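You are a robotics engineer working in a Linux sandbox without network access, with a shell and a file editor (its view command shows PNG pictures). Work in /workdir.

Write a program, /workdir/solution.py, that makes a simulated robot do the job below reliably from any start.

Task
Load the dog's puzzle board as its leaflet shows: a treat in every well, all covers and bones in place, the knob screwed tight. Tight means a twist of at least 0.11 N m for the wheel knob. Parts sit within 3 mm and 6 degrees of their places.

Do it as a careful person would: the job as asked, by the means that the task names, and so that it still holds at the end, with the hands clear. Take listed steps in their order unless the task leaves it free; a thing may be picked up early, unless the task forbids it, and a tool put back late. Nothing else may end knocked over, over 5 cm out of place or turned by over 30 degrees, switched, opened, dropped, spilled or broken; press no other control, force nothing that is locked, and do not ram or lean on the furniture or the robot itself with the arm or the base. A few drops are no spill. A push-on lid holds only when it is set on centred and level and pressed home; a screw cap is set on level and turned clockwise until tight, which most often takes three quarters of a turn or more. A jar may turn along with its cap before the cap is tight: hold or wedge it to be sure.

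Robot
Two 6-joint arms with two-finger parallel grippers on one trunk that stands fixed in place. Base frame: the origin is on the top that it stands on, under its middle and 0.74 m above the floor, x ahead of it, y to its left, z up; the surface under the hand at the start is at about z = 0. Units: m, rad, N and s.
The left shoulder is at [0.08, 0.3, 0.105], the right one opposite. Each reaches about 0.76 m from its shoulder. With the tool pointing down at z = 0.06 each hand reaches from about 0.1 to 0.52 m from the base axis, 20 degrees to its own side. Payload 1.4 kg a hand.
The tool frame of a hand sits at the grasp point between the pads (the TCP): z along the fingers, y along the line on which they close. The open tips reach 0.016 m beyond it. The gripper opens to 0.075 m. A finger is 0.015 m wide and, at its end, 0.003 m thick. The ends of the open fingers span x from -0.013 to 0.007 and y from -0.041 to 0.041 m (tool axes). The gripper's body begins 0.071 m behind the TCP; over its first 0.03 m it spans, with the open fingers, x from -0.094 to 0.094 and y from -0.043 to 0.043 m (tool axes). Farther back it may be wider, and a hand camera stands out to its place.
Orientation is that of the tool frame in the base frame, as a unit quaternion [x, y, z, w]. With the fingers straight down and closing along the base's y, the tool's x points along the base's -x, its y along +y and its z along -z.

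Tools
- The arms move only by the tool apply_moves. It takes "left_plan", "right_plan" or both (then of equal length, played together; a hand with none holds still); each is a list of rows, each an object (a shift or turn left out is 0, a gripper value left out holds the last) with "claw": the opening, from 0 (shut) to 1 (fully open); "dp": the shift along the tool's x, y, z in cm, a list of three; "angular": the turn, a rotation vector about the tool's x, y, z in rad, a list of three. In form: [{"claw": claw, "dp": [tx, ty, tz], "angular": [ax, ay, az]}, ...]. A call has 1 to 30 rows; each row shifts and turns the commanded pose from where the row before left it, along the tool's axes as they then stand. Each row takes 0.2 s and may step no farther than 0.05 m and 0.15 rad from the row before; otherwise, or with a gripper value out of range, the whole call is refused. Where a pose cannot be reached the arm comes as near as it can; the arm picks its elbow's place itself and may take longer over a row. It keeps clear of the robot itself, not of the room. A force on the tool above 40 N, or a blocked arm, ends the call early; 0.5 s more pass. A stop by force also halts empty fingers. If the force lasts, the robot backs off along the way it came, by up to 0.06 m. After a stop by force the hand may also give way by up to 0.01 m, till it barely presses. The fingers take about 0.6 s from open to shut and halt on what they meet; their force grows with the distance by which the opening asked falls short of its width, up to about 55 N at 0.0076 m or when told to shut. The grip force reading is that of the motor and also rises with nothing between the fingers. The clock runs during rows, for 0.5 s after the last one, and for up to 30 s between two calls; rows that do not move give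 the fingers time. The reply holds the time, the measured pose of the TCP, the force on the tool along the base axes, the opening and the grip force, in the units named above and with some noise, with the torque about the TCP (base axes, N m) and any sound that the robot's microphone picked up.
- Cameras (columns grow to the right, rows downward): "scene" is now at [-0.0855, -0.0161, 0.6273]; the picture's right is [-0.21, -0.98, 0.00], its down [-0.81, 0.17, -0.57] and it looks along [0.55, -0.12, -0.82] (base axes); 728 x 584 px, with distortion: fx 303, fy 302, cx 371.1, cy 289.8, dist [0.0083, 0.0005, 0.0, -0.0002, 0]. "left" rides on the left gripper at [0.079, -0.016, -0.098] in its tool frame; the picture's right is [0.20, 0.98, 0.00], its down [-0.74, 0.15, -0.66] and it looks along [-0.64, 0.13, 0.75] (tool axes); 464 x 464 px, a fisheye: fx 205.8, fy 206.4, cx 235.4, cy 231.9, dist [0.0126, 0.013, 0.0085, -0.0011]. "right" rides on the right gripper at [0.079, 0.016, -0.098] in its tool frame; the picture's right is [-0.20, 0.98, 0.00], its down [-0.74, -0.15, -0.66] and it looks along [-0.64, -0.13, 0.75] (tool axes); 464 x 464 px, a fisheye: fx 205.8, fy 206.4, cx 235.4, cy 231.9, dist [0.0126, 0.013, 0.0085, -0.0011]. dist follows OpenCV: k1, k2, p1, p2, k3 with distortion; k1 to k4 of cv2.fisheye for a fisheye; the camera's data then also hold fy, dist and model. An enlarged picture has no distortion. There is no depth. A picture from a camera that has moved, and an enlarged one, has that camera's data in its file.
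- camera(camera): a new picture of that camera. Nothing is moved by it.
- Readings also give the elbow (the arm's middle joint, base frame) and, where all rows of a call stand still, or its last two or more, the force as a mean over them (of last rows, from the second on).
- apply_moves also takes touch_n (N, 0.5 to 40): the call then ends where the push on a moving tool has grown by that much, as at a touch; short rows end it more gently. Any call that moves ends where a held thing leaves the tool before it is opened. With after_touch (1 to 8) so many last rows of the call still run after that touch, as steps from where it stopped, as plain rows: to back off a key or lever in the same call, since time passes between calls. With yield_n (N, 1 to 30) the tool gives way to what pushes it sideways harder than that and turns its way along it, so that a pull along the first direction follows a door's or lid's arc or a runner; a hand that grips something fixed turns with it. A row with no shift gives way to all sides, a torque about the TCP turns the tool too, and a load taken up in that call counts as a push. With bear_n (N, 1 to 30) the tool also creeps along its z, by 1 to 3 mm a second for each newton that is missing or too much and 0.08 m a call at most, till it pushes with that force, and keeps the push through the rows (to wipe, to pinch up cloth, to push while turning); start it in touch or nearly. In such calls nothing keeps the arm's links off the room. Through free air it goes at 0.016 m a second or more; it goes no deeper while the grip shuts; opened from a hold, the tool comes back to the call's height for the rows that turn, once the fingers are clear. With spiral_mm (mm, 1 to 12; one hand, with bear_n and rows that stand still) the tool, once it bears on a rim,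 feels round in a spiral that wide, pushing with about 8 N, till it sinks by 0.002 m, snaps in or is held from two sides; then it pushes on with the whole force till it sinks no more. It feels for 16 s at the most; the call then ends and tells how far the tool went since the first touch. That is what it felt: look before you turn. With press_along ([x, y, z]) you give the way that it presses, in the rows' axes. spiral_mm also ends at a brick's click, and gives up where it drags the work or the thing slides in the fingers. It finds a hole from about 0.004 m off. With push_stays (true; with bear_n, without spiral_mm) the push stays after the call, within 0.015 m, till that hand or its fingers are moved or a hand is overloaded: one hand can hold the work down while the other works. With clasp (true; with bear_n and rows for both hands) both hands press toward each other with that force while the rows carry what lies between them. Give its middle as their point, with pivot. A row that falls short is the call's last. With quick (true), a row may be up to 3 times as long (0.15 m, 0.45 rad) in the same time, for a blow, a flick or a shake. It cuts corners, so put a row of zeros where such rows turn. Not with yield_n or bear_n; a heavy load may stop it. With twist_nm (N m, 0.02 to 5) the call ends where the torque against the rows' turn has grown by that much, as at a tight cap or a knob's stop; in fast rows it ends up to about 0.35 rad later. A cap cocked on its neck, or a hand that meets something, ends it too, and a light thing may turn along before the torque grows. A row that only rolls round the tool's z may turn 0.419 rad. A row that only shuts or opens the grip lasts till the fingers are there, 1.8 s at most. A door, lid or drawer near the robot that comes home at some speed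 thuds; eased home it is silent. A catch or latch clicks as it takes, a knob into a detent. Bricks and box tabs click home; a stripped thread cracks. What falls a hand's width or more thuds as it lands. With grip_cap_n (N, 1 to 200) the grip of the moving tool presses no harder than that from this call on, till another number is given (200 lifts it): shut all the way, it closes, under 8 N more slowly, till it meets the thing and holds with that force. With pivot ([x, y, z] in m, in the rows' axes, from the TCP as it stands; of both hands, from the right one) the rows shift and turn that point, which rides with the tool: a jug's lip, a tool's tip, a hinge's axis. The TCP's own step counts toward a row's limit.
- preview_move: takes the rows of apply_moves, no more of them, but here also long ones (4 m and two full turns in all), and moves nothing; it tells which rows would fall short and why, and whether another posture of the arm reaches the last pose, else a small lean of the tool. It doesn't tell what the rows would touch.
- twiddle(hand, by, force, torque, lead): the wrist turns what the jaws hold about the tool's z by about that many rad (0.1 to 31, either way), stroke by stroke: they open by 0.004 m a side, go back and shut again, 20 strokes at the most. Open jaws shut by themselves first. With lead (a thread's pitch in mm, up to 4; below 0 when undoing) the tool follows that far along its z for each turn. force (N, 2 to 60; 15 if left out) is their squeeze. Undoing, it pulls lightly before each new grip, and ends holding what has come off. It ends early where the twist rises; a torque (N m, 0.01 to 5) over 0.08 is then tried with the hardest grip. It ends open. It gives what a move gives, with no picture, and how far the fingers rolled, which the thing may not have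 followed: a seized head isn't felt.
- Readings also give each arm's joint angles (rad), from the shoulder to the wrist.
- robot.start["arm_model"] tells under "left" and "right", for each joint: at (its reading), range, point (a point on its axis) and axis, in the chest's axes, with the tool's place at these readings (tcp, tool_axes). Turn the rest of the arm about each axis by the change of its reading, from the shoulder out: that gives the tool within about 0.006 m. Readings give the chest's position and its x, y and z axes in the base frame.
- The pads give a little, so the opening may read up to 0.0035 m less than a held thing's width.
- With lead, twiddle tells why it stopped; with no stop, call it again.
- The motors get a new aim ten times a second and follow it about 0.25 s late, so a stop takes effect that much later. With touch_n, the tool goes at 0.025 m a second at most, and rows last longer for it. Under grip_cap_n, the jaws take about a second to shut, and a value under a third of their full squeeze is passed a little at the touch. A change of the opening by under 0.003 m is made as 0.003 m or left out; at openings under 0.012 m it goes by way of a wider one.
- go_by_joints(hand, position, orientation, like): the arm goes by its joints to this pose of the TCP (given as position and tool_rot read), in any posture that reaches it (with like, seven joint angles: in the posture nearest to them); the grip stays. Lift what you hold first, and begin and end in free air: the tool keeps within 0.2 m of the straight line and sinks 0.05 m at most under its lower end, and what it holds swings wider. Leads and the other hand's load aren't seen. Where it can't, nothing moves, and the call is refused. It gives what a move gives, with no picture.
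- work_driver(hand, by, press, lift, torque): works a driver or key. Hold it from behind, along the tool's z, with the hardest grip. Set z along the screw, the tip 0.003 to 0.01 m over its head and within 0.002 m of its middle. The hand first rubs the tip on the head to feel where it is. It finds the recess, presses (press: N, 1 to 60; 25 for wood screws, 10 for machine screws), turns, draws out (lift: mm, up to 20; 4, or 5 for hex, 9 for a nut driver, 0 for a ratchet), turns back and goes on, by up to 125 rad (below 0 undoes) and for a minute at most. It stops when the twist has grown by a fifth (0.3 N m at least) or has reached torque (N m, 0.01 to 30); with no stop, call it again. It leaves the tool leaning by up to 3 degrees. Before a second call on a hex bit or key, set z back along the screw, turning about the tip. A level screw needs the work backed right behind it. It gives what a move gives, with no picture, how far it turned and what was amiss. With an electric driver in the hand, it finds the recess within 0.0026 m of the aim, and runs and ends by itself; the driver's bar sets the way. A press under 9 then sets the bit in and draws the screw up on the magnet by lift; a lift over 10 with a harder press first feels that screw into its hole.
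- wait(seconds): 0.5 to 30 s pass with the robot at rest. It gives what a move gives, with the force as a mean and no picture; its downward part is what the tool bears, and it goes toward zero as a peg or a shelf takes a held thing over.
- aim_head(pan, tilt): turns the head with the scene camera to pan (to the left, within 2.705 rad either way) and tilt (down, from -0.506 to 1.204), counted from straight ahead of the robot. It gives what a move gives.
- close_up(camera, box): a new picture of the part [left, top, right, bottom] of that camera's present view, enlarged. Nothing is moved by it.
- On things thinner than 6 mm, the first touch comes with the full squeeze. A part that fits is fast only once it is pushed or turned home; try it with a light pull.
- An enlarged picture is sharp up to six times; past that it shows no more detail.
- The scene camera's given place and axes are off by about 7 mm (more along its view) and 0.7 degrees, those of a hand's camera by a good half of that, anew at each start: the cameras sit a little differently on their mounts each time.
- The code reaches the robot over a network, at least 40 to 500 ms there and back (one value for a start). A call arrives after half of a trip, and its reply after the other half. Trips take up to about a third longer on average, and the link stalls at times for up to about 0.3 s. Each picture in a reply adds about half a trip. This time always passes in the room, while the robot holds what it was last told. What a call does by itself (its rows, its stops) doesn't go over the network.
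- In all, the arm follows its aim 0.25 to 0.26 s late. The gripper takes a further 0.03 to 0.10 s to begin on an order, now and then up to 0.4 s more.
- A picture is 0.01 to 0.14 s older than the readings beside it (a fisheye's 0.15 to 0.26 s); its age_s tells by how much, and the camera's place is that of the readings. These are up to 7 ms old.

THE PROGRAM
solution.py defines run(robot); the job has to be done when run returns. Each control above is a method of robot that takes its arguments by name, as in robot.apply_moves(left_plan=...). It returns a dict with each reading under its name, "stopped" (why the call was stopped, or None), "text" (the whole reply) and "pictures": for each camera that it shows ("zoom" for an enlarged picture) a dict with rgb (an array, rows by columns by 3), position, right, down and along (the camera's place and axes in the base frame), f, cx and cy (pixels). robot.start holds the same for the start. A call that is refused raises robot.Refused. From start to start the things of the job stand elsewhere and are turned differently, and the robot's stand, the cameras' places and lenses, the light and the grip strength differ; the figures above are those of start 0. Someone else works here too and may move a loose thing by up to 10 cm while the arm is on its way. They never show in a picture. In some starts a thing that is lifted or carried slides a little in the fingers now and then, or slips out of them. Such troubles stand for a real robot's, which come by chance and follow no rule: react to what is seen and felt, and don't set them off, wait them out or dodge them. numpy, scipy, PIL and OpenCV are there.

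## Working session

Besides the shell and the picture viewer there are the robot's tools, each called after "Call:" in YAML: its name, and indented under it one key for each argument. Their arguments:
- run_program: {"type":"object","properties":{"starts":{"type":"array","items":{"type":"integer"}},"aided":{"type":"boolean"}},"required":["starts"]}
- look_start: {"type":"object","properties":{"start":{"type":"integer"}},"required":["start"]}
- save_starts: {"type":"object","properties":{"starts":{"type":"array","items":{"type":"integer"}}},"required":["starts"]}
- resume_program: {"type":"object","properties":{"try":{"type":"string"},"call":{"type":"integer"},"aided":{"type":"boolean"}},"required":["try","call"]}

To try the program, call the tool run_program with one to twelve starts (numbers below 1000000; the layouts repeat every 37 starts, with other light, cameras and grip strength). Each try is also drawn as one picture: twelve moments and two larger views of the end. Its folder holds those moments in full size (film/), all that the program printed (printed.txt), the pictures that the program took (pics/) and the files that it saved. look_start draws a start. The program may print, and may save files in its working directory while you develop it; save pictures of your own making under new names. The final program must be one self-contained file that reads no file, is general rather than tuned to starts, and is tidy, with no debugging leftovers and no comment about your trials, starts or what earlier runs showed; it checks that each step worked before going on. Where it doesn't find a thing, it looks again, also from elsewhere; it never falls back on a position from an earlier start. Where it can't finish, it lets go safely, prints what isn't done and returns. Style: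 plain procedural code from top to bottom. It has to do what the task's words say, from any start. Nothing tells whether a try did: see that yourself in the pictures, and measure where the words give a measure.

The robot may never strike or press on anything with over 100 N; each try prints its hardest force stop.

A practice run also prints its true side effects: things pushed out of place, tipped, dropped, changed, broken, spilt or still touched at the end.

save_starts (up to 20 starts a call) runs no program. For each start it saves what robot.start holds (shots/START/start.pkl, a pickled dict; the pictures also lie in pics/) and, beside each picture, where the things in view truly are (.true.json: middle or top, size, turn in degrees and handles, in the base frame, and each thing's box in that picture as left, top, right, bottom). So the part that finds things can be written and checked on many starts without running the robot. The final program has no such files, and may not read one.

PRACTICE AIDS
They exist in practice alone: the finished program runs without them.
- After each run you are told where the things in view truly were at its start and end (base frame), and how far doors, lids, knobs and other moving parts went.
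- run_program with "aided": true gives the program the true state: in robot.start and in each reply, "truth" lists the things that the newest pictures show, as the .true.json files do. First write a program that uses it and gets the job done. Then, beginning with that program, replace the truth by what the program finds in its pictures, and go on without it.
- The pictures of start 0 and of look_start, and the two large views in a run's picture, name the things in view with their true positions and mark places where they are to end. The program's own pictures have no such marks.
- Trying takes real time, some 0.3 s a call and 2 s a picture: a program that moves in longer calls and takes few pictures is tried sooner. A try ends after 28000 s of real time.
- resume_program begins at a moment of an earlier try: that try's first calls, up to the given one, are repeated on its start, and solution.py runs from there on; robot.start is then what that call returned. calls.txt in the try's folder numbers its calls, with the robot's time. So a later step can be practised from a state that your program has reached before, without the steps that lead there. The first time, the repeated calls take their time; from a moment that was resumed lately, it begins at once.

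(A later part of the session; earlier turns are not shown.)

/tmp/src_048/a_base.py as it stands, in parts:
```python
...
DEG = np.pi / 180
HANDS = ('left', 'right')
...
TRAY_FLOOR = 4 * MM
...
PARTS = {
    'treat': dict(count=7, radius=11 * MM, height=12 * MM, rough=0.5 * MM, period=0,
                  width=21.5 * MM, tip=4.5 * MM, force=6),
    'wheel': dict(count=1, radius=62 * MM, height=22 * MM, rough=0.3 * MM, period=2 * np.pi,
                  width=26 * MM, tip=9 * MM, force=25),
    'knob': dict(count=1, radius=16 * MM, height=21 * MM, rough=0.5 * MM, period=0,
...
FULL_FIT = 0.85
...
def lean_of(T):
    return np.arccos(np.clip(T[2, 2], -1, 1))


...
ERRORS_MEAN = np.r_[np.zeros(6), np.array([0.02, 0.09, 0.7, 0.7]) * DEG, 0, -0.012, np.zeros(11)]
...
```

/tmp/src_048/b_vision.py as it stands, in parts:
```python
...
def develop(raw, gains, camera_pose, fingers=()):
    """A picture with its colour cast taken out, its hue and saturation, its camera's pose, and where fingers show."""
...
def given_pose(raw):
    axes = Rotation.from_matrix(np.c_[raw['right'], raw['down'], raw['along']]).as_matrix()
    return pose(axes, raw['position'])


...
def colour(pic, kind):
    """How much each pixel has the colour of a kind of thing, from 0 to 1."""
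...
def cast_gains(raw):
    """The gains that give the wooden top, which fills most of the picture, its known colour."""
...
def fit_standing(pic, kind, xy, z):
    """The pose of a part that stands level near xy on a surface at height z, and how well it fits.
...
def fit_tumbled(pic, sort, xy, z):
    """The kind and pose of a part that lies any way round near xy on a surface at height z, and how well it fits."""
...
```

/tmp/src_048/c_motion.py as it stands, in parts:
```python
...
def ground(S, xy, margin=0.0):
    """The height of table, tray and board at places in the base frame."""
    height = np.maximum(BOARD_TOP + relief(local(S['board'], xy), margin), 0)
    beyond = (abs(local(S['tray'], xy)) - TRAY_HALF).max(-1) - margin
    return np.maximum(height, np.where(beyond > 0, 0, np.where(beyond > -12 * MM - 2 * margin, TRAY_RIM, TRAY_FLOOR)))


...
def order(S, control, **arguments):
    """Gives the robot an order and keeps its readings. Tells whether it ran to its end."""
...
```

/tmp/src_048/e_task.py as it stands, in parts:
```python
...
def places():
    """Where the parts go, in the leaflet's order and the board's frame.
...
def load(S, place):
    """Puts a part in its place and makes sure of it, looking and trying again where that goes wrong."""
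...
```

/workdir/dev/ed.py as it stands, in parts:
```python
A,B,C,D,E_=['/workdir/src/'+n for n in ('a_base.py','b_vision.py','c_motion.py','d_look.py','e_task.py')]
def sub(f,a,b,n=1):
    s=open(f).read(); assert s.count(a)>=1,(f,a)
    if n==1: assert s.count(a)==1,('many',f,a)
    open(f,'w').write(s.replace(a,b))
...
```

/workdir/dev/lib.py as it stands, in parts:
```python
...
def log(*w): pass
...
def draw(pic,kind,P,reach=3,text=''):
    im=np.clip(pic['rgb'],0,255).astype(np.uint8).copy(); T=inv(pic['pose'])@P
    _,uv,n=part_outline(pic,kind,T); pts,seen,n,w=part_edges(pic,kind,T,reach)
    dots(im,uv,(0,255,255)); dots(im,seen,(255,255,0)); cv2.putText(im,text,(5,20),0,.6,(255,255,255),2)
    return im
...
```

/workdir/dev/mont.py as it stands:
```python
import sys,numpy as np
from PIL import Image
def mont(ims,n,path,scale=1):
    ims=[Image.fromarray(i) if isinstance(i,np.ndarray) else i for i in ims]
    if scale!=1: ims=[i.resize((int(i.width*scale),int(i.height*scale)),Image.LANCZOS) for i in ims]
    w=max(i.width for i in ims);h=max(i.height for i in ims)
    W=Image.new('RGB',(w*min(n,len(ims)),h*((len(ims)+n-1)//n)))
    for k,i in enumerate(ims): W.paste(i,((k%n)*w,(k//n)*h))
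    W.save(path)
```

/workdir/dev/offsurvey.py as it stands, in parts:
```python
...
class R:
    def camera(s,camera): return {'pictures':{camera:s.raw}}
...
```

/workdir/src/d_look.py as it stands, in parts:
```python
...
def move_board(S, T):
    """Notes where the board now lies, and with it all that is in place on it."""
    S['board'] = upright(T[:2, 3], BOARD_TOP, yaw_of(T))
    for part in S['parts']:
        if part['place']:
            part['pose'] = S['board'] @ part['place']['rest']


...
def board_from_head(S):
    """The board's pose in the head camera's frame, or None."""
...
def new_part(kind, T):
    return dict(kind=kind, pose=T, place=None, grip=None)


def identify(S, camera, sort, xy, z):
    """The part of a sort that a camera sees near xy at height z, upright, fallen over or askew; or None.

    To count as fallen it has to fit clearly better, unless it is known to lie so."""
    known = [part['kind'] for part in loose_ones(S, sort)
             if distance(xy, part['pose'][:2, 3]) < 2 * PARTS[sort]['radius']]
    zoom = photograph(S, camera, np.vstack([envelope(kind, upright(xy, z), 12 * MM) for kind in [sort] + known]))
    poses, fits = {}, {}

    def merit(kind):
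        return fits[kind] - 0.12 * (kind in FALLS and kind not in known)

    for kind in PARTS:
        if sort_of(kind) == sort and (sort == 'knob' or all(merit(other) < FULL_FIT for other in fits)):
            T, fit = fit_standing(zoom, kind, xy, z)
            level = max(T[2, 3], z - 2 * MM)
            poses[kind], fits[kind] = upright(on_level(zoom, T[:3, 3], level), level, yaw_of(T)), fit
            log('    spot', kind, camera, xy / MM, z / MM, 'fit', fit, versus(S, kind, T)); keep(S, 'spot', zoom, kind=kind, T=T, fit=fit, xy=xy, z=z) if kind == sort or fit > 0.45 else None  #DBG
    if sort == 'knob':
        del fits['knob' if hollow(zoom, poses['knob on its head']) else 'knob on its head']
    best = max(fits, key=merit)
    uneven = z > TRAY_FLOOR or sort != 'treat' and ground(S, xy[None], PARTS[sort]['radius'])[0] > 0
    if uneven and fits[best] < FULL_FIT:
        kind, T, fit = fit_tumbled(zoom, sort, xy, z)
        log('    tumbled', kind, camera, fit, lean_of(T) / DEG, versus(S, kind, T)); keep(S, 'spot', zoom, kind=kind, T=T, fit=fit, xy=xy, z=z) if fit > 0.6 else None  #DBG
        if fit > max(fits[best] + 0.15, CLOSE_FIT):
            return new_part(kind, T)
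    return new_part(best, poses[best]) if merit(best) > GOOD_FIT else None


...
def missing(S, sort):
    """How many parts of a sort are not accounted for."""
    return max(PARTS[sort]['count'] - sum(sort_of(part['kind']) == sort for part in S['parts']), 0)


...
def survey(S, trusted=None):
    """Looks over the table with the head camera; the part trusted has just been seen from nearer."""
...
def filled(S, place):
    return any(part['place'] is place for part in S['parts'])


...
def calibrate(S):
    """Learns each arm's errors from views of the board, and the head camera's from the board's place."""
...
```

```bash
cd /workdir && sed -n 30,346p src/e_task.py; sed -n 575,710p src/e_task.py
```

```text
    return found


def grips(kind):
    """The tool's poses in a part's frame with which it may be gripped, by tilt and by turn."""
    table = np.zeros((len(TILTS), len(TURNS), 4, 4))
    for i, tilt in enumerate(TILTS):
        height = PARTS[kind]['tip'] + 4 * MM * np.cos(tilt) + 7 * MM * abs(np.sin(tilt))
        for k, turn in enumerate(TURNS):
            R = rz(turn) @ ry(np.pi - tilt)
            pad = [0, -15 * MM * np.sin(turn) if kind == 'bone' else 0, height]
            table[i, k] = pose(R, pad - R @ PAD)
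    return table


GRIPS = {kind: grips(kind) for kind in PARTS}


def grip_width(kind, grip):
    """What the fingers hold; a bone is taken end to end or across the two lobes at one end."""
    return 39 * MM if kind == 'bone' and abs(grip[0, 1]) > 0.7 else PARTS[kind]['width']


def like_turns(kind):
    """The turns, in steps, that leave a part the same."""
    return np.arange(0, len(TURNS), max(round(PARTS[kind]['period'] / TURN_STEP), 1))


def clearing(kind):
    """How far the fingers rise from their grip on a part until they are clear of it."""
    return PARTS[kind]['height'] - PARTS[kind]['tip'] + 4 * MM


def grip_strain(S, hand, part, T, gap=FINGER_GAP, rise=0.0):
    """The strain of each grip on a part at the pose T, by tilt and by turn."""
    kind = part['kind']
    cost = strain(S, hand, (T @ GRIPS[kind]).reshape(-1, 4, 4), PARTS[kind]['width'] + 2 * gap,
                  max(rise, clearing(kind)), part)
    cost = cost.reshape(len(TILTS), len(TURNS))
    if kind == 'bone':
        cost += np.where(abs(np.sin(2 * TURNS)) > 0.01, np.inf, 1.5 * abs(np.sin(TURNS)))
    if kind in FALLS and PARTS[kind]['period']:
        cost += np.where(abs(np.sin(TURNS)) > 0.01, np.inf, 0)
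    return cost


def place_strain(S, hand, part, place):
    """The strain of each grip at a place, with all that has to be done there.

    A slider is best held across its track, where it has little play: that way it can't swing in the fingers."""
    cost = grip_strain(S, hand, part, S['board'] @ place['release'], 3 * MM, place['lift'])
    if part['kind'] == 'slider':
        cost = np.maximum(cost, grip_strain(S, hand, part, S['board'] @ place['rest'], 3 * MM)) + 2 * np.cos(TURNS) ** 2
    if part['kind'] == 'knob':
        cost = np.max([np.roll(cost, k, 1) for k in range(7)], 0)
    return cost


def best_grip(kind, taking, giving):
    """The least strain of a carry between two poses with these strains, and the grip that has it."""
    total = taking + np.min([np.roll(giving, -k, 1) for k in like_turns(kind)], 0) + (TILTS[:, None] / (14 * DEG)) ** 2
    i, k = np.unravel_index(total.argmin(), total.shape)
    return total[i, k], GRIPS[kind][i, k]


def free_spots(S, part):
    """Level, empty places where a part can be set down for a while, those amid the arms first."""
    shape = PARTS[part['kind']]
    if sort_of(part['kind']) == 'treat':
        xy = apply(S['board'], box(np.arange(-145, 150, 10), np.arange(-65, 66, 13), [0]) * MM)[:, :2]
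        z, room = BOARD_TOP, shape['radius'] + 3 * MM
    else:
        xy = box(np.arange(0.15, 0.5, 0.02), np.arange(-0.44, 0.45, 0.02), [0])[:, :2]
        z, room = 0.0, shape['radius'] + (35 * MM if part['kind'] in FALLS else 20 * MM)
    around = xy[:, None] + np.vstack([ring(r, count=16) for r in np.linspace(0, room, 4)])[:, :2]
    free = (abs(skyline(S, around, 0.0, part) - z) < 0.5 * MM).all(1)
    free &= sample(S['clutter'], ((around - [MAP_X[0], MAP_Y[0]]) / MAP_CELL)[..., ::-1]).max(1) < 0
    xy = xy[free]
    spots = []
    for k in np.argsort(distance(xy, (0.2, 0.0))):
        if len(spots) < 12 and all(distance(xy[k], T[:2, 3]) > (0.03 if z else 0.07) for T in spots):
            spots.append(upright(xy[k], z))
    return spots


def tippings(hand, kind, grip):
    """For each steep tilt, the tool's pose over a spot when a fallen part in this grip is let go, and its price.

    The part should then be near its next stance and fall little. One that is on its head goes onto its side first."""
    held = inv(grip)
    points, extra = hand_points(hand, PARTS[kind]['width'])
    tools, prices = [], []
    for tilt in STEEP_TILTS:
        R = ry(np.pi - tilt)
        touching = -((apply(held, np.vstack(SOLIDS[kind])) - PAD) @ R[2]).min()
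        height = max(touching, (extra - (points - PAD) @ R[2]).max())
        lean = lean_of(R @ (held @ PARTS[kind]['lie'])[:3, :3]) - (0 if PARTS[kind]['period'] else np.pi / 2)
        tools.append(pose(R, [0, 0, height + 2.5 * MM] - R @ PAD))
        prices.append((lean / (12 * DEG)) ** 2 + ((height - touching) / (8 * MM)) ** 2)
    return np.array(tools), np.array(prices)


def plan(S, part, place):
    """The strain, hand and grip of the best way to a place, and the spot of a stop on the way if it needs one.

    For a fallen part it is the best way to right it."""
    kind = part['kind']
    taking = {hand: grip_strain(S, hand, part, part['pose']) for hand in HANDS}
    if kind in FALLS:
        giving = np.array([[tippings(HANDS[0], kind, grip)[1].min() for grip in row] for row in GRIPS[kind]])
        costs = np.array([taking[hand] + giving + (TILTS[:, None] / (30 * DEG)) ** 2 for hand in HANDS])
        side, i, k = np.unravel_index(costs.argmin(), costs.shape)
        return costs[side, i, k], GRIPS[kind][i, k], HANDS[side], None
    giving = {hand: place_strain(S, hand, part, place) for hand in HANDS}
    best = min(((*best_grip(kind, taking[hand], giving[hand]), hand, None) for hand in HANDS), key=lambda way: way[0])
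    stop_price = 3.0 + 3.0 * part.get('stops', 0)
    for spot in free_spots(S, part) if best[0] > stop_price else []:
        tables = None
        for k in range(0, round(PARTS[kind]['period'] / TURN_STEP) or 1, 3):
            if tables is None or kind == 'bone':
                there = {hand: grip_strain(S, hand, part, turned(spot, TURNS[k])) for hand in HANDS}
                tables = there
            else:
                there = {hand: np.roll(tables[hand], -k, 1) for hand in HANDS}
            onward = min(best_grip(kind, there[hand], giving[hand])[0] for hand in HANDS)
            for hand in HANDS:
                cost, grip = best_grip(kind, taking[hand], there[hand])
                if cost + onward + stop_price < best[0]:
                    best = (cost + onward + stop_price, grip, hand, turned(spot, TURNS[k]))
    return best


def choose(S, place):
    """The loose part to take next, with its plan, or None. One on the place goes first, then one that has strayed."""
    loose = loose_ones(S, place['kind'])
    strayed = [part for part in loose if part['pose'][2, 3] > TRAY_RIM or part['kind'] in FALLS]
    there = [part for part in loose if near(S, part, place)]
    for group in [there] if there else [strayed, loose[:3], loose]:
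        ways = [(*plan(S, part, place), part) for part in group]
        cost, grip, hand, spot, part = min(ways, key=lambda way: way[0], default=[np.inf] * 5)
        if np.isfinite(cost):
            log('  plan', part['kind'], hand, cost, 'tilt', (np.pi - lean_of(grip)) / DEG, 'turn', np.arctan2(-grip[0, 1], grip[1, 1]) / DEG, 'from', part['pose'][:3, 3] / MM, 'via', spot is not None and spot[:3, 3] / MM)  #DBG
            return part, hand, grip, spot
    return None


def best_turn(S, hand, part, poses):
    """Of the turns that leave the held part the same, the one that suits the hand best at these poses; or None."""
    turns = TURNS[like_turns(part['kind'])]
    opening = part['width'] + 6 * MM
    cost = np.max([strain(S, hand, np.array([turned(T, turn) @ part['grip'] for turn in turns]), opening,
                          clearing(part['kind']), part, 0.4)
                   for T in poses], 0)
    cost = cost + 0.02 * np.array([abs(wrap(yaw_of(poses[0]) + turn - yaw_of(part['pose']))) for turn in turns])
    return turns[cost.argmin()] if np.isfinite(cost.min()) else None


# ---------------------------------------------------------------- picking up and setting down

def withdraw(S, hand, rise):
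    """Lifts the tool straight up by rise, and on to the height from which it looks."""
    tool = tool_now(S, hand)
    path = [joints_for(S, hand, raised(tool, share * rise)) for share in (0.15, 0.4, 0.7, 1.0)]
    path = list(np.clip(path, JOINT_LOW, JOINT_HIGH))
    follow(S, hand, path + list(np.linspace(path[-1], above(S, hand, tool, LOOK), 3)[1:]))


def find_again(S, hand, part):
    """Measures a loose part from above. Tells whether it still lies about where it was last seen."""
    kind, expected = part['kind'], part['pose']
    found = identify(S, hand, sort_of(kind), expected[:2, 3], max(expected[2, 3], 0)) if kind in FALLS else None
    if found is None:
        found = next(iter(loose_parts(S, hand, photograph(S, hand), sort_of(kind), expected[:2, 3], 1, 0.13)), None)
    if found is None:
        forget(S, part)
        return False
    part['kind'] = found['kind']
    part['pose'] = same_way(part['kind'], found['pose'], expected)
    if (part['kind'] != kind or apart(part['pose'], expected) > 15 * MM
            or abs(wrap(yaw_of(part['pose']) - yaw_of(expected))) > 10 * DEG):
        log('   MOVED', kind, (part['pose'][:3, 3] - expected[:3, 3]) / MM)  #DBG
        survey(S, part)
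        return False
    return True


def take_hold(S, hand, part, grip):
    """Measures a part from close by and grips it. Tells whether it is held; if not, the hand has drawn back."""
    kind, seen = part['kind'], part['pose']
    part['width'] = grip_width(kind, grip)
    straight(S, hand, raised(seen @ grip, clearing(kind)), opening=part['width'] + 2 * FINGER_GAP)
    zoom = photograph(S, hand, envelope(kind, seen, 8 * MM))
    spread = np.array([0.01, 0.01, 1 * MM, 0.2 * DEG, 0.2 * DEG, 10 * DEG if PARTS[kind]['period'] else 1e-3])
    T, fit = fit_part(zoom, kind, [seen], spread, slack=5 * MM)
    log('    near look', fit, (T[:3, 3] - seen[:3, 3]) / MM, versus(S, kind, T)); keep(S, 'near', zoom, kind=kind, T=T, fit=fit)  #DBG
    if fit > GOOD_FIT:
        settle(S, hand, T @ grip, 1 * MM, 3)
        miss = untwist(inv(T @ grip) @ tool_now(S, hand))
        if np.hypot(*miss[:2]) < 3 * MM and abs(miss[2]) < 5 * MM:
            width = jaws(S, hand, 0, PARTS[kind]['force'])
            log('    gripped', width / MM, S['now'][hand + '_gripper_force'])  #DBG
            if abs(width - part['width'] + 1 * MM) < 4.5 * MM:
                centred = inv(tool_now(S, hand)) @ T
                centred[1, 3] = 0
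                part['grip'] = inv(centred)
                S['held'] = part
                return holding(S, hand)
            jaws(S, hand, part['width'] + 2 * FINGER_GAP)
    log('   NO GRIP', kind)  #DBG
    S['shunned'][hand].append(seen @ grip)
    withdraw(S, hand, clearing(kind))
    return False


def holding(S, hand):
    """Whether the part is still in the fingers; one that has slipped out is no longer known."""
    part = S['held']
    if part is None:
        return False
    part['pose'] = tool_now(S, hand) @ inv(part['grip'])
    if S['now'][hand + '_grip_width'] > 0.6 * part['width']:
        return True
    log('   LOST', part['kind'], S['now'][hand + '_grip_width'], part['pose'][:3, 3] / MM)  #DBG
    S['held'] = None
    forget(S, part)
    return False


def measure_held(S, hand, zoom, least=0.0):
    """Finds how the part sits in the fingers, where it may have slid, swung and spun. Tells whether it is still held.

    A swing of less than least, or of half that where the outline fits all round, is put down to the picture.
    Where the part isn't seen, the fingers get the time to shut that shows whether it has slipped out."""
    part = S['held']
    kind, tool, grip = part['kind'], tool_now(S, hand), part['grip']
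    prior = tool @ inv(grip)
    pivot = upright(apply(grip, PAD), apply(grip, PAD)[2], np.arctan2(-grip[0, 1], grip[1, 1]))
    spin = 3 * DEG if PARTS[kind]['period'] else 0.01 * DEG
    spread = np.array([1.5 * MM, 1.5 * MM, 0.5 * MM, 0.4 * DEG, 1 * DEG, spin])
    T, fit = fit_part(zoom, kind, [prior], spread, pivot, 3 * MM)
    if fit < (FULL_FIT if kind == 'slider' else CLOSE_FIT):
        spread = np.array([2 * MM, 1 * MM, 2 * MM, 2.5 * DEG, 6 * DEG, spin])
        guesses = [prior @ pivot @ twist(jolt) @ inv(pivot) for jolt in S['dice'].normal(0, spread, (50, 6))]
        other = max((fit_part(zoom, kind, [guess], spread, pivot, 5 * MM) for guess in guesses),
                    key=lambda found: found[1])
        log('      held search', fit, other[1])  #DBG
        if other[1] > fit + 0.1:
            T, fit = other
    log('      held', fit, untwist(inv(prior @ pivot) @ T @ pivot) / np.repeat([MM, DEG], 3)); keep(S, 'held', zoom, kind=kind, T=T, fit=fit, prior=prior)  #DBG
    believed = fit > GOOD_FIT and lean_of(inv(prior) @ T) >= (least / 2 if fit > FULL_FIT else least)
    part['grip'] = inv(T if believed else prior) @ tool
    if fit < GOOD_FIT:
        order(S, 'wait', seconds=1.0)
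    return holding(S, hand)


def let_go(S, hand, gap=3 * MM):
    """Opens the fingers a little and lifts them clear."""
    part = S['held']
    part['pose'] = tool_now(S, hand) @ inv(part['grip'])
    S['held'] = None
    jaws(S, hand, part['width'] + 2 * gap)
    withdraw(S, hand, clearing(part['kind']))


def lower_to(S, hand, tool):
    """Lowers the hand to a pose. Tells whether it got there with the part still in its fingers."""
    if holding(S, hand):
        settle(S, hand, tool, 2 * MM, 2)
    return holding(S, hand) and np.linalg.norm((tool_now(S, hand) - tool)[:3, 3]) < 8 * MM


def set_down(S, hand, spot):
    """Sets the held part down on a free spot. Tells whether the hand is then empty."""
    part = S['held']
    turn = best_turn(S, hand, part, [spot])
    if turn is not None:
        spot = turned(spot, turn)
        travel(S, hand, above(S, hand, spot @ part['grip'], 25 * MM))
        if holding(S, hand):
            measure_held(S, hand, photograph(S, hand, envelope(part['kind'], part['pose'], 10 * MM)))
        if lower_to(S, hand, spot @ part['grip']):
            let_go(S, hand, 5 * MM)
            part['pose'] = upright(part['pose'][:2, 3], spot[2, 3], yaw_of(part['pose']))
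            part['stops'] = part.get('stops', 0) + 1
    return S['held'] is None


def stand_up(S, hand):
    """Tips the fallen part in the fingers toward upright, low over a free spot, and lets it go there."""
    part = S['held']
    kind = part['kind']
    overs, prices = tippings(hand, kind, part['grip'])
    tools = np.reshape([turned(spot, yaw) @ overs for spot in free_spots(S, part) for yaw in TURNS[::3]], (-1, 4, 4))
    costs = np.resize(prices, len(tools)) + strain(S, hand, tools, part['width'] + 2 * FINGER_GAP, clearing(kind), part)
    if np.isfinite(costs).any():
        tool = tools[costs.argmin()]
        log('   stand up', kind, costs.min(), 'at', tool[:3, 3] / MM, 'lean', lean_of(tool @ inv(part['grip']) @ PARTS[kind]['lie']) / DEG, 'tilt', 180 - lean_of(tool) / DEG)  #DBG
        travel(S, hand, above(S, hand, tool, 30 * MM))
        if lower_to(S, hand, tool):
            let_go(S, hand, FINGER_GAP)
            forget(S, part)


def put_aside(S, hand):
    """Frees the hand by setting what it holds on any free spot or, failing that, on what lies under it."""
    if holding(S, hand):
        part = S['held']
        if not any(set_down(S, hand, turned(spot, yaw)) for spot in free_spots(S, part) for yaw in TURNS[::9]):
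            below = skyline(S, part['pose'][None, :2, 3], PARTS[part['kind']]['radius'], part)[0]
            straight(S, hand, raised(tool_now(S, hand), below - part['pose'][2, 3]))
            let_go(S, hand)
            forget(S, part)


# ---------------------------------------------------------------- fitting a part in

# ---------------------------------------------------------------- the job

def attempt(S, place, part, hand, grip, spot):
    """One go at a place: fetches a part or takes up the one that lies there, fits it in and inspects it."""
    kind = place['kind']
    expected = part['pose']
    if not travel(S, hand, above(S, hand, expected @ grip, LOOK), FULL_OPENING):
        forget(S, part)
        return
    if near(S, part, place):
        part = inspect(S, hand, place)
        if part is None or part['place']:
            return
        part['pose'] = same_way(kind, part['pose'], expected)
    elif not find_again(S, hand, part):
        S['shunned'][hand].append(expected @ grip)
        return
    begun = caught(S, part, place)
    if not take_hold(S, hand, part, grip):
        return
    if not begun:
        withdraw(S, hand, clearing(part['kind']))
        if part['kind'] in FALLS and holding(S, hand):
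            stand_up(S, hand)
        if spot is not None and holding(S, hand):
            set_down(S, hand, spot)
        if part['kind'] in FALLS or spot is not None or not fit_in(S, hand, place):
            put_aside(S, hand)
            return
    if kind == 'slider':
        push_home(S, hand)
    if kind == 'knob':
        S['tight'] = screw_on(S, hand)
    let_go(S, hand)
    inspect(S, hand, place)


def load(S, place):
    """Puts a part in its place and makes sure of it, looking and trying again where that goes wrong."""
    kind = place['kind']
    doubts = 0
    for _ in range(12):
        if filled(S, place):
            return
        checkpoint(S, place['name'])  #DBG
        if missing(S, kind):
            survey(S)
            inspect(S, 'scene', place)
        if missing(S, kind):
            look_at(S, place)
            search(S, kind)
        spun = [part for part in loose_ones(S, kind) if kind == 'wheel' and S['tight']]
        if spun:
            spin_wheel(S, place, spun[0])
        elif not filled(S, place):
            way = choose(S, place)
            if way:
                attempt(S, place, *way)
            elif doubts < 2:
                log('   NO PLAN', kind)  #DBG
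                doubts += 1
                survey(S)
            else:
                raise Unfinished(f'no loose {kind} was found within reach')
    if not filled(S, place):
        raise Unfinished(f'the {place["name"]} would not go in')


def audit(S, stage):
    """Looks over some places once more, from the head and in doubt from nearer, and puts right what is amiss."""
    for _ in range(3):
        checkpoint(S, 'audit')  #DBG
        survey(S)
        for place in stage:
            inspect(S, 'scene', place)
        for place in stage:
            if not filled(S, place):
                look_at(S, place)
        amiss = [place for place in stage if not filled(S, place)]
        if not amiss:
            return
        for place in amiss:
            load(S, place)


def prepare(S):
    """Clears the head camera's view, finds the things and learns the arms' errors."""
    if RESUME: return  #DBG
    robot = S['robot']
    S['lenses'] = robot.start['pictures']
    S['gains'] = {camera: cast_gains(raw) for camera, raw in S['lenses'].items()}
    for hand in HANDS:
        park(S, hand)
    for pan, tilt in HEAD_AIMS:
        order(S, 'aim_head', pan=pan, tilt=tilt)
        S['head'] = given_pose(robot.camera(camera='scene')['pictures']['scene'])
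        if board_from_head(S) is not None:
            break
    survey(S)
    calibrate(S)
    survey(S)


def run(robot):
    S = dict(robot=robot, now=robot.start, errors={hand: ERRORS_MEAN.copy() for hand in HANDS}, places=places(),
             shunned={hand: [] for hand in HANDS}, board=None, parts=[], held=None, out=None, tight=False,
             dice=np.random.default_rng(0))
    if RESUME: resumed(S)  #DBG
    trouble = 'not seen to sit right'
    try:
        prepare(S)
        treats, covers = S['places'][:len(WELLS)], S['places'][len(WELLS):]
        for stage in (treats, [place for place in covers if place['kind'] in ('wheel', 'knob')], covers):
            if RESUME and stage[0]['kind'] == 'treat' and filled(S, S['places'][7]): continue  #DBG
            for place in stage:
                load(S, place)
            audit(S, stage)
    except (Unfinished, robot.Refused) as reason:
        trouble = reason
    if S['out']:
        put_aside(S, S['out'])
        park(S, S['out'])
    undone = [place['name'] for place in S['places'] if not filled(S, place)]
    if undone:
        log('UNFINISHED', undone, trouble)  #DBG
        print(f'Not done: {", ".join(undone)} ({trouble}).')
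    log('END', S['now']['time_s'], time.process_time())  #DBG
```

```bash
cd /workdir && sed -n 1,32p src/d_look.py && sed -n 1,26p src/b_vision.py && cat dev/lib.py && grep -n "_FIT" src/a_base.py && ls runs/048_start315171/pics | sed -n 1,8p && cat runs/048_start315171/pics/$(ls runs/048_start315171/pics | grep json | sed -n 30p); cat resume.sh; sed -n 118,146p src/a_base.py
```

```text
# ---------------------------------------------------------------- looking

def photograph(S, camera, points=None):
    """A camera's picture or, with points, an enlarged one that just holds them."""
    robot = S['robot']
    eye, fingers = S.get('head'), []
    if camera in HANDS:
        tool = tool_now(S, camera)
        eye = tool @ mount(camera, S['errors'][camera])
        leeway = box((-3, 3), (-3, 3), (-3, 3))[:, None] * MM
        fingers = [apply(tool, (finger(side, S['now'][camera + '_grip_width']) + leeway).reshape(-1, 3))
                   for side in (-1, 1)]
    if points is None:
        raw = robot.camera(camera=camera)['pictures'][camera]
    else:
        lens = S['lenses'][camera]
        size = np.array(lens['rgb'].shape[1::-1])
        uv = project(lens, apply(inv(eye), points))
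        half = np.clip((np.ptp(uv, axis=0) / size).max(), 0.14, 0.7) * size / 2
        middle = np.clip((uv.max(0) + uv.min(0)) / 2, half, size - half)
        frame = [int(v) for v in (*(middle - half), *(middle + half))]
        raw = robot.close_up(camera=camera, box=frame)['pictures']['zoom']
    pic = develop(raw, S['gains'][camera], eye, fingers)
    if fingers: pic.update(hand=camera, opening=S['now'][camera + '_grip_width'], tool=tool)  #DBG
    S['pics'] = S.get('pics', 0) + 1; pic['n'] = S['pics']  #DBG
    if S['board'] is not None:
        pic['board_pose'] = S['board']
        pic['uncovered'] = 1 - shadow(pic, fingers + [apply(part['pose'], solid) for part in S['parts']
                                                      for solid in SOLIDS[part['kind']]])
    return pic


# ---------------------------------------------------------------- pictures

def develop(raw, gains, camera_pose, fingers=()):
    """A picture with its colour cast taken out, its hue and saturation, its camera's pose, and where fingers show."""
    pic = {key: raw[key] for key in ('f', 'fy', 'cx', 'cy', 'dist', 'model') if key in raw}
    if 'dist' in raw:
        pic['cx'], pic['cy'] = raw['cx'] - 0.5, raw['cy'] - 0.45
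    rgb = raw['rgb'].astype(np.float32) * np.float32(gains)
    soft = cv2.GaussianBlur(rgb, (0, 0), 1.0) + 1
    red, green, blue = np.moveaxis(soft, 2, 0)
    value = soft.max(2)
    pic.update(rgb=cv2.GaussianBlur(rgb, (0, 0), 0.6), soft=soft, value=value, pose=camera_pose,
               hue=(green - blue) / np.maximum(red - blue, 2), sat=1 - soft.min(2) / value,
               warm=(red > green) & (red > blue))
    pic['finger'] = (((pic['sat'] < 0.33) & (value < 85)) | (value < 22)) & (shadow(pic, fingers) > 0)
    pic['near_fingers'] = fingers  #DBG
    pic['raw'] = raw  #DBG
    pic['gains'] = gains  #DBG
    return pic


def given_pose(raw):
    axes = Rotation.from_matrix(np.c_[raw['right'], raw['down'], raw['along']]).as_matrix()
    return pose(axes, raw['position'])


import sys,glob; sys.path.insert(0,'/workdir/dev')
exec(''.join(open(f).read() for f in sorted(glob.glob('/workdir/src/[a-z]_*.py'))))
from mont import mont
np.set_printoptions(linewidth=220,suppress=True,precision=2)
def log(*w): pass
def keep(*a,**k): pass
def kept(run,*tags):
    out=[]
    with open(f'/workdir/runs/{run}/kept.pkl','rb') as f:
        while True:
            try: d=pickle.load(f)
            except EOFError: return out
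            if not tags or d['tag'] in tags: d['run']=run; out.append(d)
def pic_of(d):
    raw=dict(d['raw']); raw['rgb']=cv2.imdecode(raw['rgb'],1); p=develop(raw,d['gains'],d['pose'],d.get('near_fingers') or ())
    if d.get('board_pose') is not None: p['board_pose']=d['board_pose']
    return p
def dots(im,uv,c):
    for u in uv: cv2.circle(im,tuple(int(round(x)) for x in u),0,c,1)
def draw(pic,kind,P,reach=3,text=''):
    im=np.clip(pic['rgb'],0,255).astype(np.uint8).copy(); T=inv(pic['pose'])@P
    _,uv,n=part_outline(pic,kind,T); pts,seen,n,w=part_edges(pic,kind,T,reach)
    dots(im,uv,(0,255,255)); dots(im,seen,(255,255,0)); cv2.putText(im,text,(5,20),0,.6,(255,255,255),2)
    return im
def drawb(pic,T,text=''):
    im=np.clip(pic['rgb'],0,255).astype(np.uint8).copy()
    if T is not None: dots(im,board_outline(pic,T)[1],(0,255,255)); dots(im,board_edges(pic,T,2)[1],(255,0,0))
    cv2.putText(im,text,(5,20),0,.6,(255,255,255),2); return im
import zlib
def state(run,n): return pickle.loads(zlib.decompress(open(f'/workdir/runs/{run}/states/{n}','rb').read()))
85:GOOD_FIT = 0.5
86:CLOSE_FIT = 0.7
87:FULL_FIT = 0.85
000_left.json
000_left.png
000_right.json
000_right.png
000_scene.json
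000_scene.png
005_scene.json
005_scene.png
{"position": [0.2763, 0.1171, 0.2638], "right": [0.2491, -0.9155, 0.3158], "down": [-0.9382, -0.1473, 0.3132], "along": [-0.2402, -0.3743, -0.8956], "f": 205.8, "cx": 235.4, "cy": 231.9, "fy": 206.4, "dist": [0.0126, 0.013, 0.0085, -0.0011], "model": "fisheye", "age_s": 0.184}#!/bin/bash
# resume.sh run call [extra file]
cd /workdir; ./build.sh $3
python - "$1" "$2" <<'PY'
import sys,base64
b=base64.b64encode(open(f'runs/{sys.argv[1]}/states/{sys.argv[2]}','rb').read()).decode()
s=open('solution.py').read().replace('RESUME = None  #DBG',f'RESUME = "{b}"  #DBG'); open('solution.py','w').write(s); print(len(b))
PY


def log(*words):  #DBG
    with open('log.txt', 'a') as f, np.printoptions(suppress=True, linewidth=250):  #DBG
        print(*[np.round(w, 2) if isinstance(w, (np.ndarray, float)) else w for w in words], file=f)  #DBG
def keep(S, tag, pic, **more):  #DBG
    raw = dict(pic['raw']); raw['rgb'] = cv2.imencode('.jpg', raw['rgb'], [cv2.IMWRITE_JPEG_QUALITY, 97, cv2.IMWRITE_JPEG_SAMPLING_FACTOR, cv2.IMWRITE_JPEG_SAMPLING_FACTOR_444])[1]  #DBG
    with open('kept.pkl', 'ab') as f: pickle.dump(dict(tag=tag, raw=raw, gains=pic['gains'], pose=pic['pose'], board_pose=pic.get('board_pose'), near_fingers=pic.get('near_fingers'), hand=pic.get('hand'), opening=pic.get('opening'), tool=pic.get('tool'), n=pic['n'], time=S['now']['time_s'], **more), f)  #DBG
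    log('        [', tag, pic['n'], ']') if tag in ('held', 'check', 'near', 'spot') and more.get('fit', 1) < 0.65 else None  #DBG
def versus(S, kind, T):  #DBG
    things = [t for t in S['now'].get('truth', []) if t['name'].endswith(kind.split()[0])]  #DBG
    if not things: return np.r_[T[:3, 3] / MM, yaw_of(T) / DEG].round(1)  #DBG
    t = min(things, key=lambda t: distance(T[:2, 3], t['centre']))  #DBG
    z = BOARD_TOP if kind == 'board' else t['foot_top_z'][0]  #DBG
    return 'vs ' + str(np.r_[(T[:3, 3] - [*t['centre'][:2], z]) / MM, wrap(yaw_of(T) - t['yaw'] * DEG, PARTS.get(kind, {'period': 2 * np.pi})['period']) / DEG].round(1).tolist())  #DBG
def resumed(S):  #DBG
    import zlib, base64; old = pickle.loads(zlib.decompress(base64.b64decode(RESUME))); old.pop('places', None); S.update(old)  #DBG
    for part in S['parts']:  #DBG
        if part['place']: part['place'] = next(p for p in S['places'] if p['name'] == part['place']['name'])  #DBG
        if part['place'] and part['kind'] == 'knob': S['tight'] = True  #DBG
RESUME = None  #DBG
def checkpoint(S, name):  #DBG
    n = S['calls'] + S['pics'] + 1; log(name, 'time', S['now']['time_s'], 'call', n)  #DBG
    state = {k: v for k, v in S.items() if k not in ('robot', 'now', 'lenses')}  #DBG
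    state['now'] = {k: v for k, v in S['now'].items() if k != 'pictures'}  #DBG
    state['lenses'] = {k: {**v, 'rgb': np.broadcast_to(np.uint8(0), v['rgb'].shape)} for k, v in S['lenses'].items()}  #DBG
    import zlib; os.makedirs('states', exist_ok=True); open(f'states/{n}', 'wb').write(zlib.compress(pickle.dumps(state)))  #DBG
#DBG
#DBG
```

```bash
cd /workdir && cat > dev/x_315.py <<'EOF'
from lib import *
import json, os, time
r='/workdir/runs/048_start315171'
calls=[(int(l.split()[0]),float(l.split()[1])) for l in open(r+'/calls.txt') if l.split()[3] in ('camera','close_up')]
files=sorted((f for f in glob.glob(r+'/pics/*.png') if not os.path.basename(f).startswith('000')),key=lambda f:int(os.path.basename(f).split('_')[0]))
def raw_of(f):
    raw=json.load(open(f[:-4]+'.json')); raw['rgb']=cv2.imread(f)[...,::-1].copy(); return raw
gains=cast_gains(raw_of(r+'/pics/000_scene.png'))
ims=[]
for f,(n,t) in zip(files,calls):
    if n==319 or (n>319 and 'zoom' in f and t>700 and len(ims)<6):
        raw=raw_of(f); pic=develop(raw,gains,given_pose(raw))
        if (colour(pic,'wheel')>0.5).mean()<0.1: continue
        xy=np.array([0.514,-0.357])
        t0=time.time(); T,fit=fit_standing(pic,'wheel',xy,0.0); t1=time.time()
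        kind,T2,fit2=fit_tumbled(pic,'wheel',xy,0.0); t2=time.time()
        print(n,t,os.path.basename(f),'upright',round(fit,2),T[:3,3]*1e3,'tumbled',round(fit2,2),T2[:3,3]*1e3,round(lean_of(T2)/DEG,1),round(t1-t0,1),round(t2-t1,1))
        ims.append(cv2.resize(draw(pic,'wheel',T2,text=f'{n} {fit:.2f} {fit2:.2f}'),(480,400))[...,::-1])
cv2.imwrite('/workdir/pics/x315.png',np.hstack(ims))
EOF
cd dev && time python x_315.py
```

```text
319 467.1 357_zoom.png upright 0.26 [ 517.19 -354.9    -0.2 ] tumbled 0.8 [ 514.49 -361.26    0.38] 12.4 0.1 0.6
407 710.4 452_zoom.png upright 0.21 [ 512.71 -369.83    0.23] tumbled 0.86 [ 506.4  -372.65    6.12] 15.6 0.1 0.7
412 717.3 457_zoom.png upright 0.26 [ 516.96 -354.92   -0.09] tumbled 0.81 [ 514.46 -361.25    0.41] 12.4 0.1 0.6
416 718.8 461_zoom.png upright 0.3 [ 517.38 -354.78   -0.3 ] tumbled 0.77 [ 514.51 -361.2     0.38] 12.5 0.1 0.5
422 721.7 467_zoom.png upright 0.25 [ 517.27 -354.89   -0.27] tumbled 0.81 [ 514.46 -361.25    0.41] 12.4 0.1 0.6
426 723.1 471_zoom.png upright 0.32 [ 517.21 -354.82   -0.22] tumbled 0.76 [ 508.17 -358.09    4.12] 11.5 0.1 0.5
real	0m5.086s
user	0m5.172s
sys	0m0.056s
```

```bash
cd /workdir && python - <<'EOF'
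import sys; sys.path.insert(0,'dev')
from ed import *
sub(D,"""    To count as fallen it has to fit clearly better, unless it is known to lie so.\"\"\"
    known = [part['kind']""","""    To count as fallen it has to fit clearly better, unless it is known to lie so. It may lie askew where the ground
    is uneven, and anywhere once it has proved elusive: it may have dropped onto another part.\"\"\"
    known = [part['kind']""")
sub(D,"""    uneven = z > TRAY_FLOOR or sort != 'treat' and ground(S, xy[None], PARTS[sort]['radius'])[0] > 0
    if uneven and fits[best] < FULL_FIT:""","""    propped = sort != 'treat' and (sort == S['elusive'] or ground(S, xy[None], PARTS[sort]['radius'])[0] > 0)
    if (propped or z > TRAY_FLOOR) and fits[best] < FULL_FIT:""")
sub(E_,"""    for _ in range(12):
        if filled(S, place):
            return
""","""    for go in range(12):
        if filled(S, place):
            return
        S['elusive'] = kind if doubts or go > 3 else None
""")
sub(E_,"""             dice=np.random.default_rng(0))""","""             elusive=None, dice=np.random.default_rng(0))""")
EOF
grep -n "robot.start\|\['start'\]" src/*.py | cut -c1-140
cd dev && python - <<'EOF'
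from lib import *
import json
r='/workdir/runs/048_start315171'
L={};G={}
for c in ('scene','left','right'):
    raw=json.load(open(f'{r}/pics/000_{c}.json')); raw['rgb']=cv2.imread(f'{r}/pics/000_{c}.png')[...,::-1].copy()
    G[c]=[float(v) for v in cast_gains(raw)]; sh=raw['rgb'].shape
    L[c]={k:raw[k] for k in ('f','fy','cx','cy','dist','model') if k in raw}; L[c]['shape']=sh
open('exp13.py','w').write(f'''

def search(S, sort): log('search skipped')
def run(robot):
    S = dict(robot=robot, now=robot.start, errors={{hand: ERRORS_MEAN.copy() for hand in HANDS}}, places=places(),
             shunned={{hand: [] for hand in HANDS}}, board=None, parts=[], held=None, out=None, tight=False,
             elusive=None, dice=np.random.default_rng(0))
    S['lenses'] = {L!r}
    for l in S['lenses'].values(): l['rgb'] = np.zeros(l.pop('shape'), np.uint8)
    S['gains'] = {{k: np.array(v) for k, v in {G!r}.items()}}
    order(S, 'wait', seconds=0.5)
    S['head'] = given_pose(robot.camera(camera='scene')['pictures']['scene'])
    move_board(S, S['head'] @ board_from_head(S))
    for place in S['places'][:7]:
        part = new_part('treat', S['board'] @ place['rest']); part['place'] = place; S['parts'].append(part)
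    survey(S)
    calibrate(S)
    try:
        load(S, S['places'][7])
        survey(S)
        log('knob missing', missing(S, 'knob'), 'wheel filled', filled(S, S['places'][7]))
    except Unfinished as e:
        log('UNFINISHED', e)
''')
print(L,G)
EOF
cd /workdir; sed -n 37,70p src/d_look.py; sed -n 120,131p src/c_motion.py; ./build.sh dev/exp13.py
```

```text
src/e_task.py:665:    S['lenses'] = robot.start['pictures']
src/e_task.py:680:    S = dict(robot=robot, now=robot.start, errors={hand: ERRORS_MEAN.copy() for hand in HANDS}, places=places(),
{'scene': {'f': 327.3, 'fy': 326.2, 'cx': 371.1, 'cy': 289.8, 'dist': [0.0083, 0.0005, 0.0, -0.0002, 0], 'model': 'radial', 'shape': (584, 728, 3)}, 'left': {'f': 205.8, 'fy': 206.4, 'cx': 235.4, 'cy': 231.9, 'dist': [0.0126, 0.013, 0.0085, -0.0011], 'model': 'fisheye', 'shape': (464, 464, 3)}, 'right': {'f': 205.8, 'fy': 206.4, 'cx': 235.4, 'cy': 231.9, 'dist': [0.0126, 0.013, 0.0085, -0.0011], 'model': 'fisheye', 'shape': (464, 464, 3)}} {'scene': [1.0, 0.9882421211418673, 0.9158631525374828], 'left': [1.0, 1.0509137817742848, 1.0194896383649754], 'right': [1.0, 0.9741988894440448, 0.8871901251520926]}
def move_board(S, T):
    """Notes where the board now lies, and with it all that is in place on it."""
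    S['board'] = upright(T[:2, 3], BOARD_TOP, yaw_of(T))
    for part in S['parts']:
        if part['place']:
            part['pose'] = S['board'] @ part['place']['rest']


def best_alignment(pic, guesses, spread, reaches):
    """Of some guesses at the board's pose in the camera, the one that fits best once refined, and how well."""
    best = (None, 0.0)
    for guess in guesses:
        T, fitting, wanted = align([pic], board_edges, guess, guess, spread, np.eye(4), reaches)
        if fitting / max(wanted, 150) > best[1]:
            best = (T, fitting / max(wanted, 150))
    return best


def board_from_head(S):
    """The board's pose in the head camera's frame, or None."""
    pic = photograph(S, 'scene')
    spots = [spot_slab(pic, 2 * colour(pic, 'board') - colour(pic, 'wood'), BOARD_HALF, BOARD_TOP)]
    for spot in spots + ([S['board']] if S['board'] is not None else []):
        zoom = photograph(S, 'scene', slab(spot, BOARD_HALF + 0.025, -BOARD_TOP, POST_TOP))
        zoom.pop('uncovered', None)
        rough = [inv(zoom['pose']) @ turned(spot, turn * DEG) for turn in (-3, 0, 3, 177, 180, 183)]
        guesses = [guess for T in rough for guess in board_guesses(zoom, T, 1.5 * DEG, 0.25 * DEG)[:1]]
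        T, fit = best_alignment(zoom, guesses, np.array([0.02, 0.02, 0.015, DEG, DEG, 5 * DEG]), (10, 6, 4, 3, 2, 2))
        log('  board from head', fit); keep(S, 'headboard', zoom, board=T)  #DBG
        if fit > 0.5:
            return T
    return None


def order(S, control, **arguments):
    """Gives the robot an order and keeps its readings. Tells whether it ran to its end."""
    S['now'] = getattr(S['robot'], control)(**arguments)
    if S['now']['stopped']: log('   STOPPED', control, S['now']['time_s'], S['now']['stopped'])  #DBG
    if 'sound' in S['now']['text'] or 'heard' in S['now']['text']: log('   TEXT', [l for l in S['now']['text'].split('\n') if 'sound' in l or 'heard' in l])  #DBG
    if 'out of reach' in S['now']['text']: log('   SHORT', S['now']['time_s'], len(arguments.get('left_plan', arguments.get('right_plan', []))), [l for l in S['now']['text'].split('\n') if 'out of reach' in l])  #DBG
    S['calls'] = S.get('calls', 0) + 1  #DBG
    w = [(t['yaw'], t['centre']) for t in S['now'].get('truth', []) if t['name'] == 'puzzle wheel']  #DBG
    if w and w[0][1][2] > 0.04 and w[0][1][2] < 0.046 and S['tight'] and w != S.get('w'): log('   WHEEL', S['now']['time_s'], S['calls'] + S['pics'], w); S['w'] = w  #DBG
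    return not S['now']['stopped']


2363 solution.py
```

Call:
resume_program:
  try: "048_start315171"
  call: 316
  aided: false

```text
start 315171: the program ran to its end; ended at 706 s after 162 calls; force stops 0; side effects: none; picture: runs/049_start315171/film.png
truly, at the start (base frame, m): puzzle board middle [0.338, -0.055, 0.033], turned -94.0 degrees; dog treat middle [0.298, 0.214, 0.01], turned -75.0 degrees; dog treat middle [0.337, 0.252, 0.01], turned -52.0 degrees; dog treat middle [0.322, 0.306, 0.01], turned -29.0 degrees; dog treat middle [0.269, 0.32, 0.01], turned -6.0 degrees; dog treat middle [0.23, 0.281, 0.01], turned 17.0 degrees; dog treat middle [0.244, 0.228, 0.01], turned 40.0 degrees; dog treat middle [0.283, 0.267, 0.01], turned 63.0 degrees; puzzle wheel middle [0.601, -0.372, 0.011], turned 58.0 degrees; hiding cup middle [0.483, 0.203, 0.021], turned 57.0 degrees; hiding cup middle [0.491, -0.12, 0.021], turned -17.0 degrees; puzzle slider middle [0.144, -0.146, 0.014], turned -2.0 degrees; locking bone middle [0.375, -0.386, 0.011], turned -83.0 degrees; puzzle slider middle [0.427, -0.3, 0.014], turned -156.0 degrees; locking bone middle [0.232, -0.385, 0.011], turned -7.0 degrees; wheel knob middle [0.48, -0.388, 0.011], turned 81.0 degrees
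truly, at the end (base frame, m): puzzle board middle [0.338, -0.055, 0.033], turned -94.0 degrees; dog treat middle [0.38, 0.033, 0.025], turned -60.0 degrees; dog treat middle [0.359, -0.124, 0.018], turned -147.0 degrees; dog treat middle [0.355, -0.185, 0.018], turned 56.0 degrees; dog treat middle [0.38, -0.066, 0.018], turned -171.0 degrees; dog treat middle [0.294, -0.062, 0.018], turned 12.0 degrees; dog treat middle [0.327, 0.071, 0.025], turned 36.0 degrees; dog treat middle [0.321, 0.002, 0.025], turned 58.0 degrees; puzzle wheel middle [0.344, 0.036, 0.044], turned -93.0 degrees; hiding cup middle [0.483, 0.203, 0.021], turned 57.0 degrees; hiding cup middle [0.491, -0.12, 0.021], turned -17.0 degrees; puzzle slider middle [0.144, -0.146, 0.014], turned -2.0 degrees; locking bone middle [0.375, -0.386, 0.011], turned -83.0 degrees; puzzle slider middle [0.427, -0.3, 0.014], turned -156.0 degrees; locking bone middle [0.232, -0.385, 0.011], turned -7.0 degrees; wheel knob middle [0.48, -0.389, 0.011], turned 81.0 degrees
```

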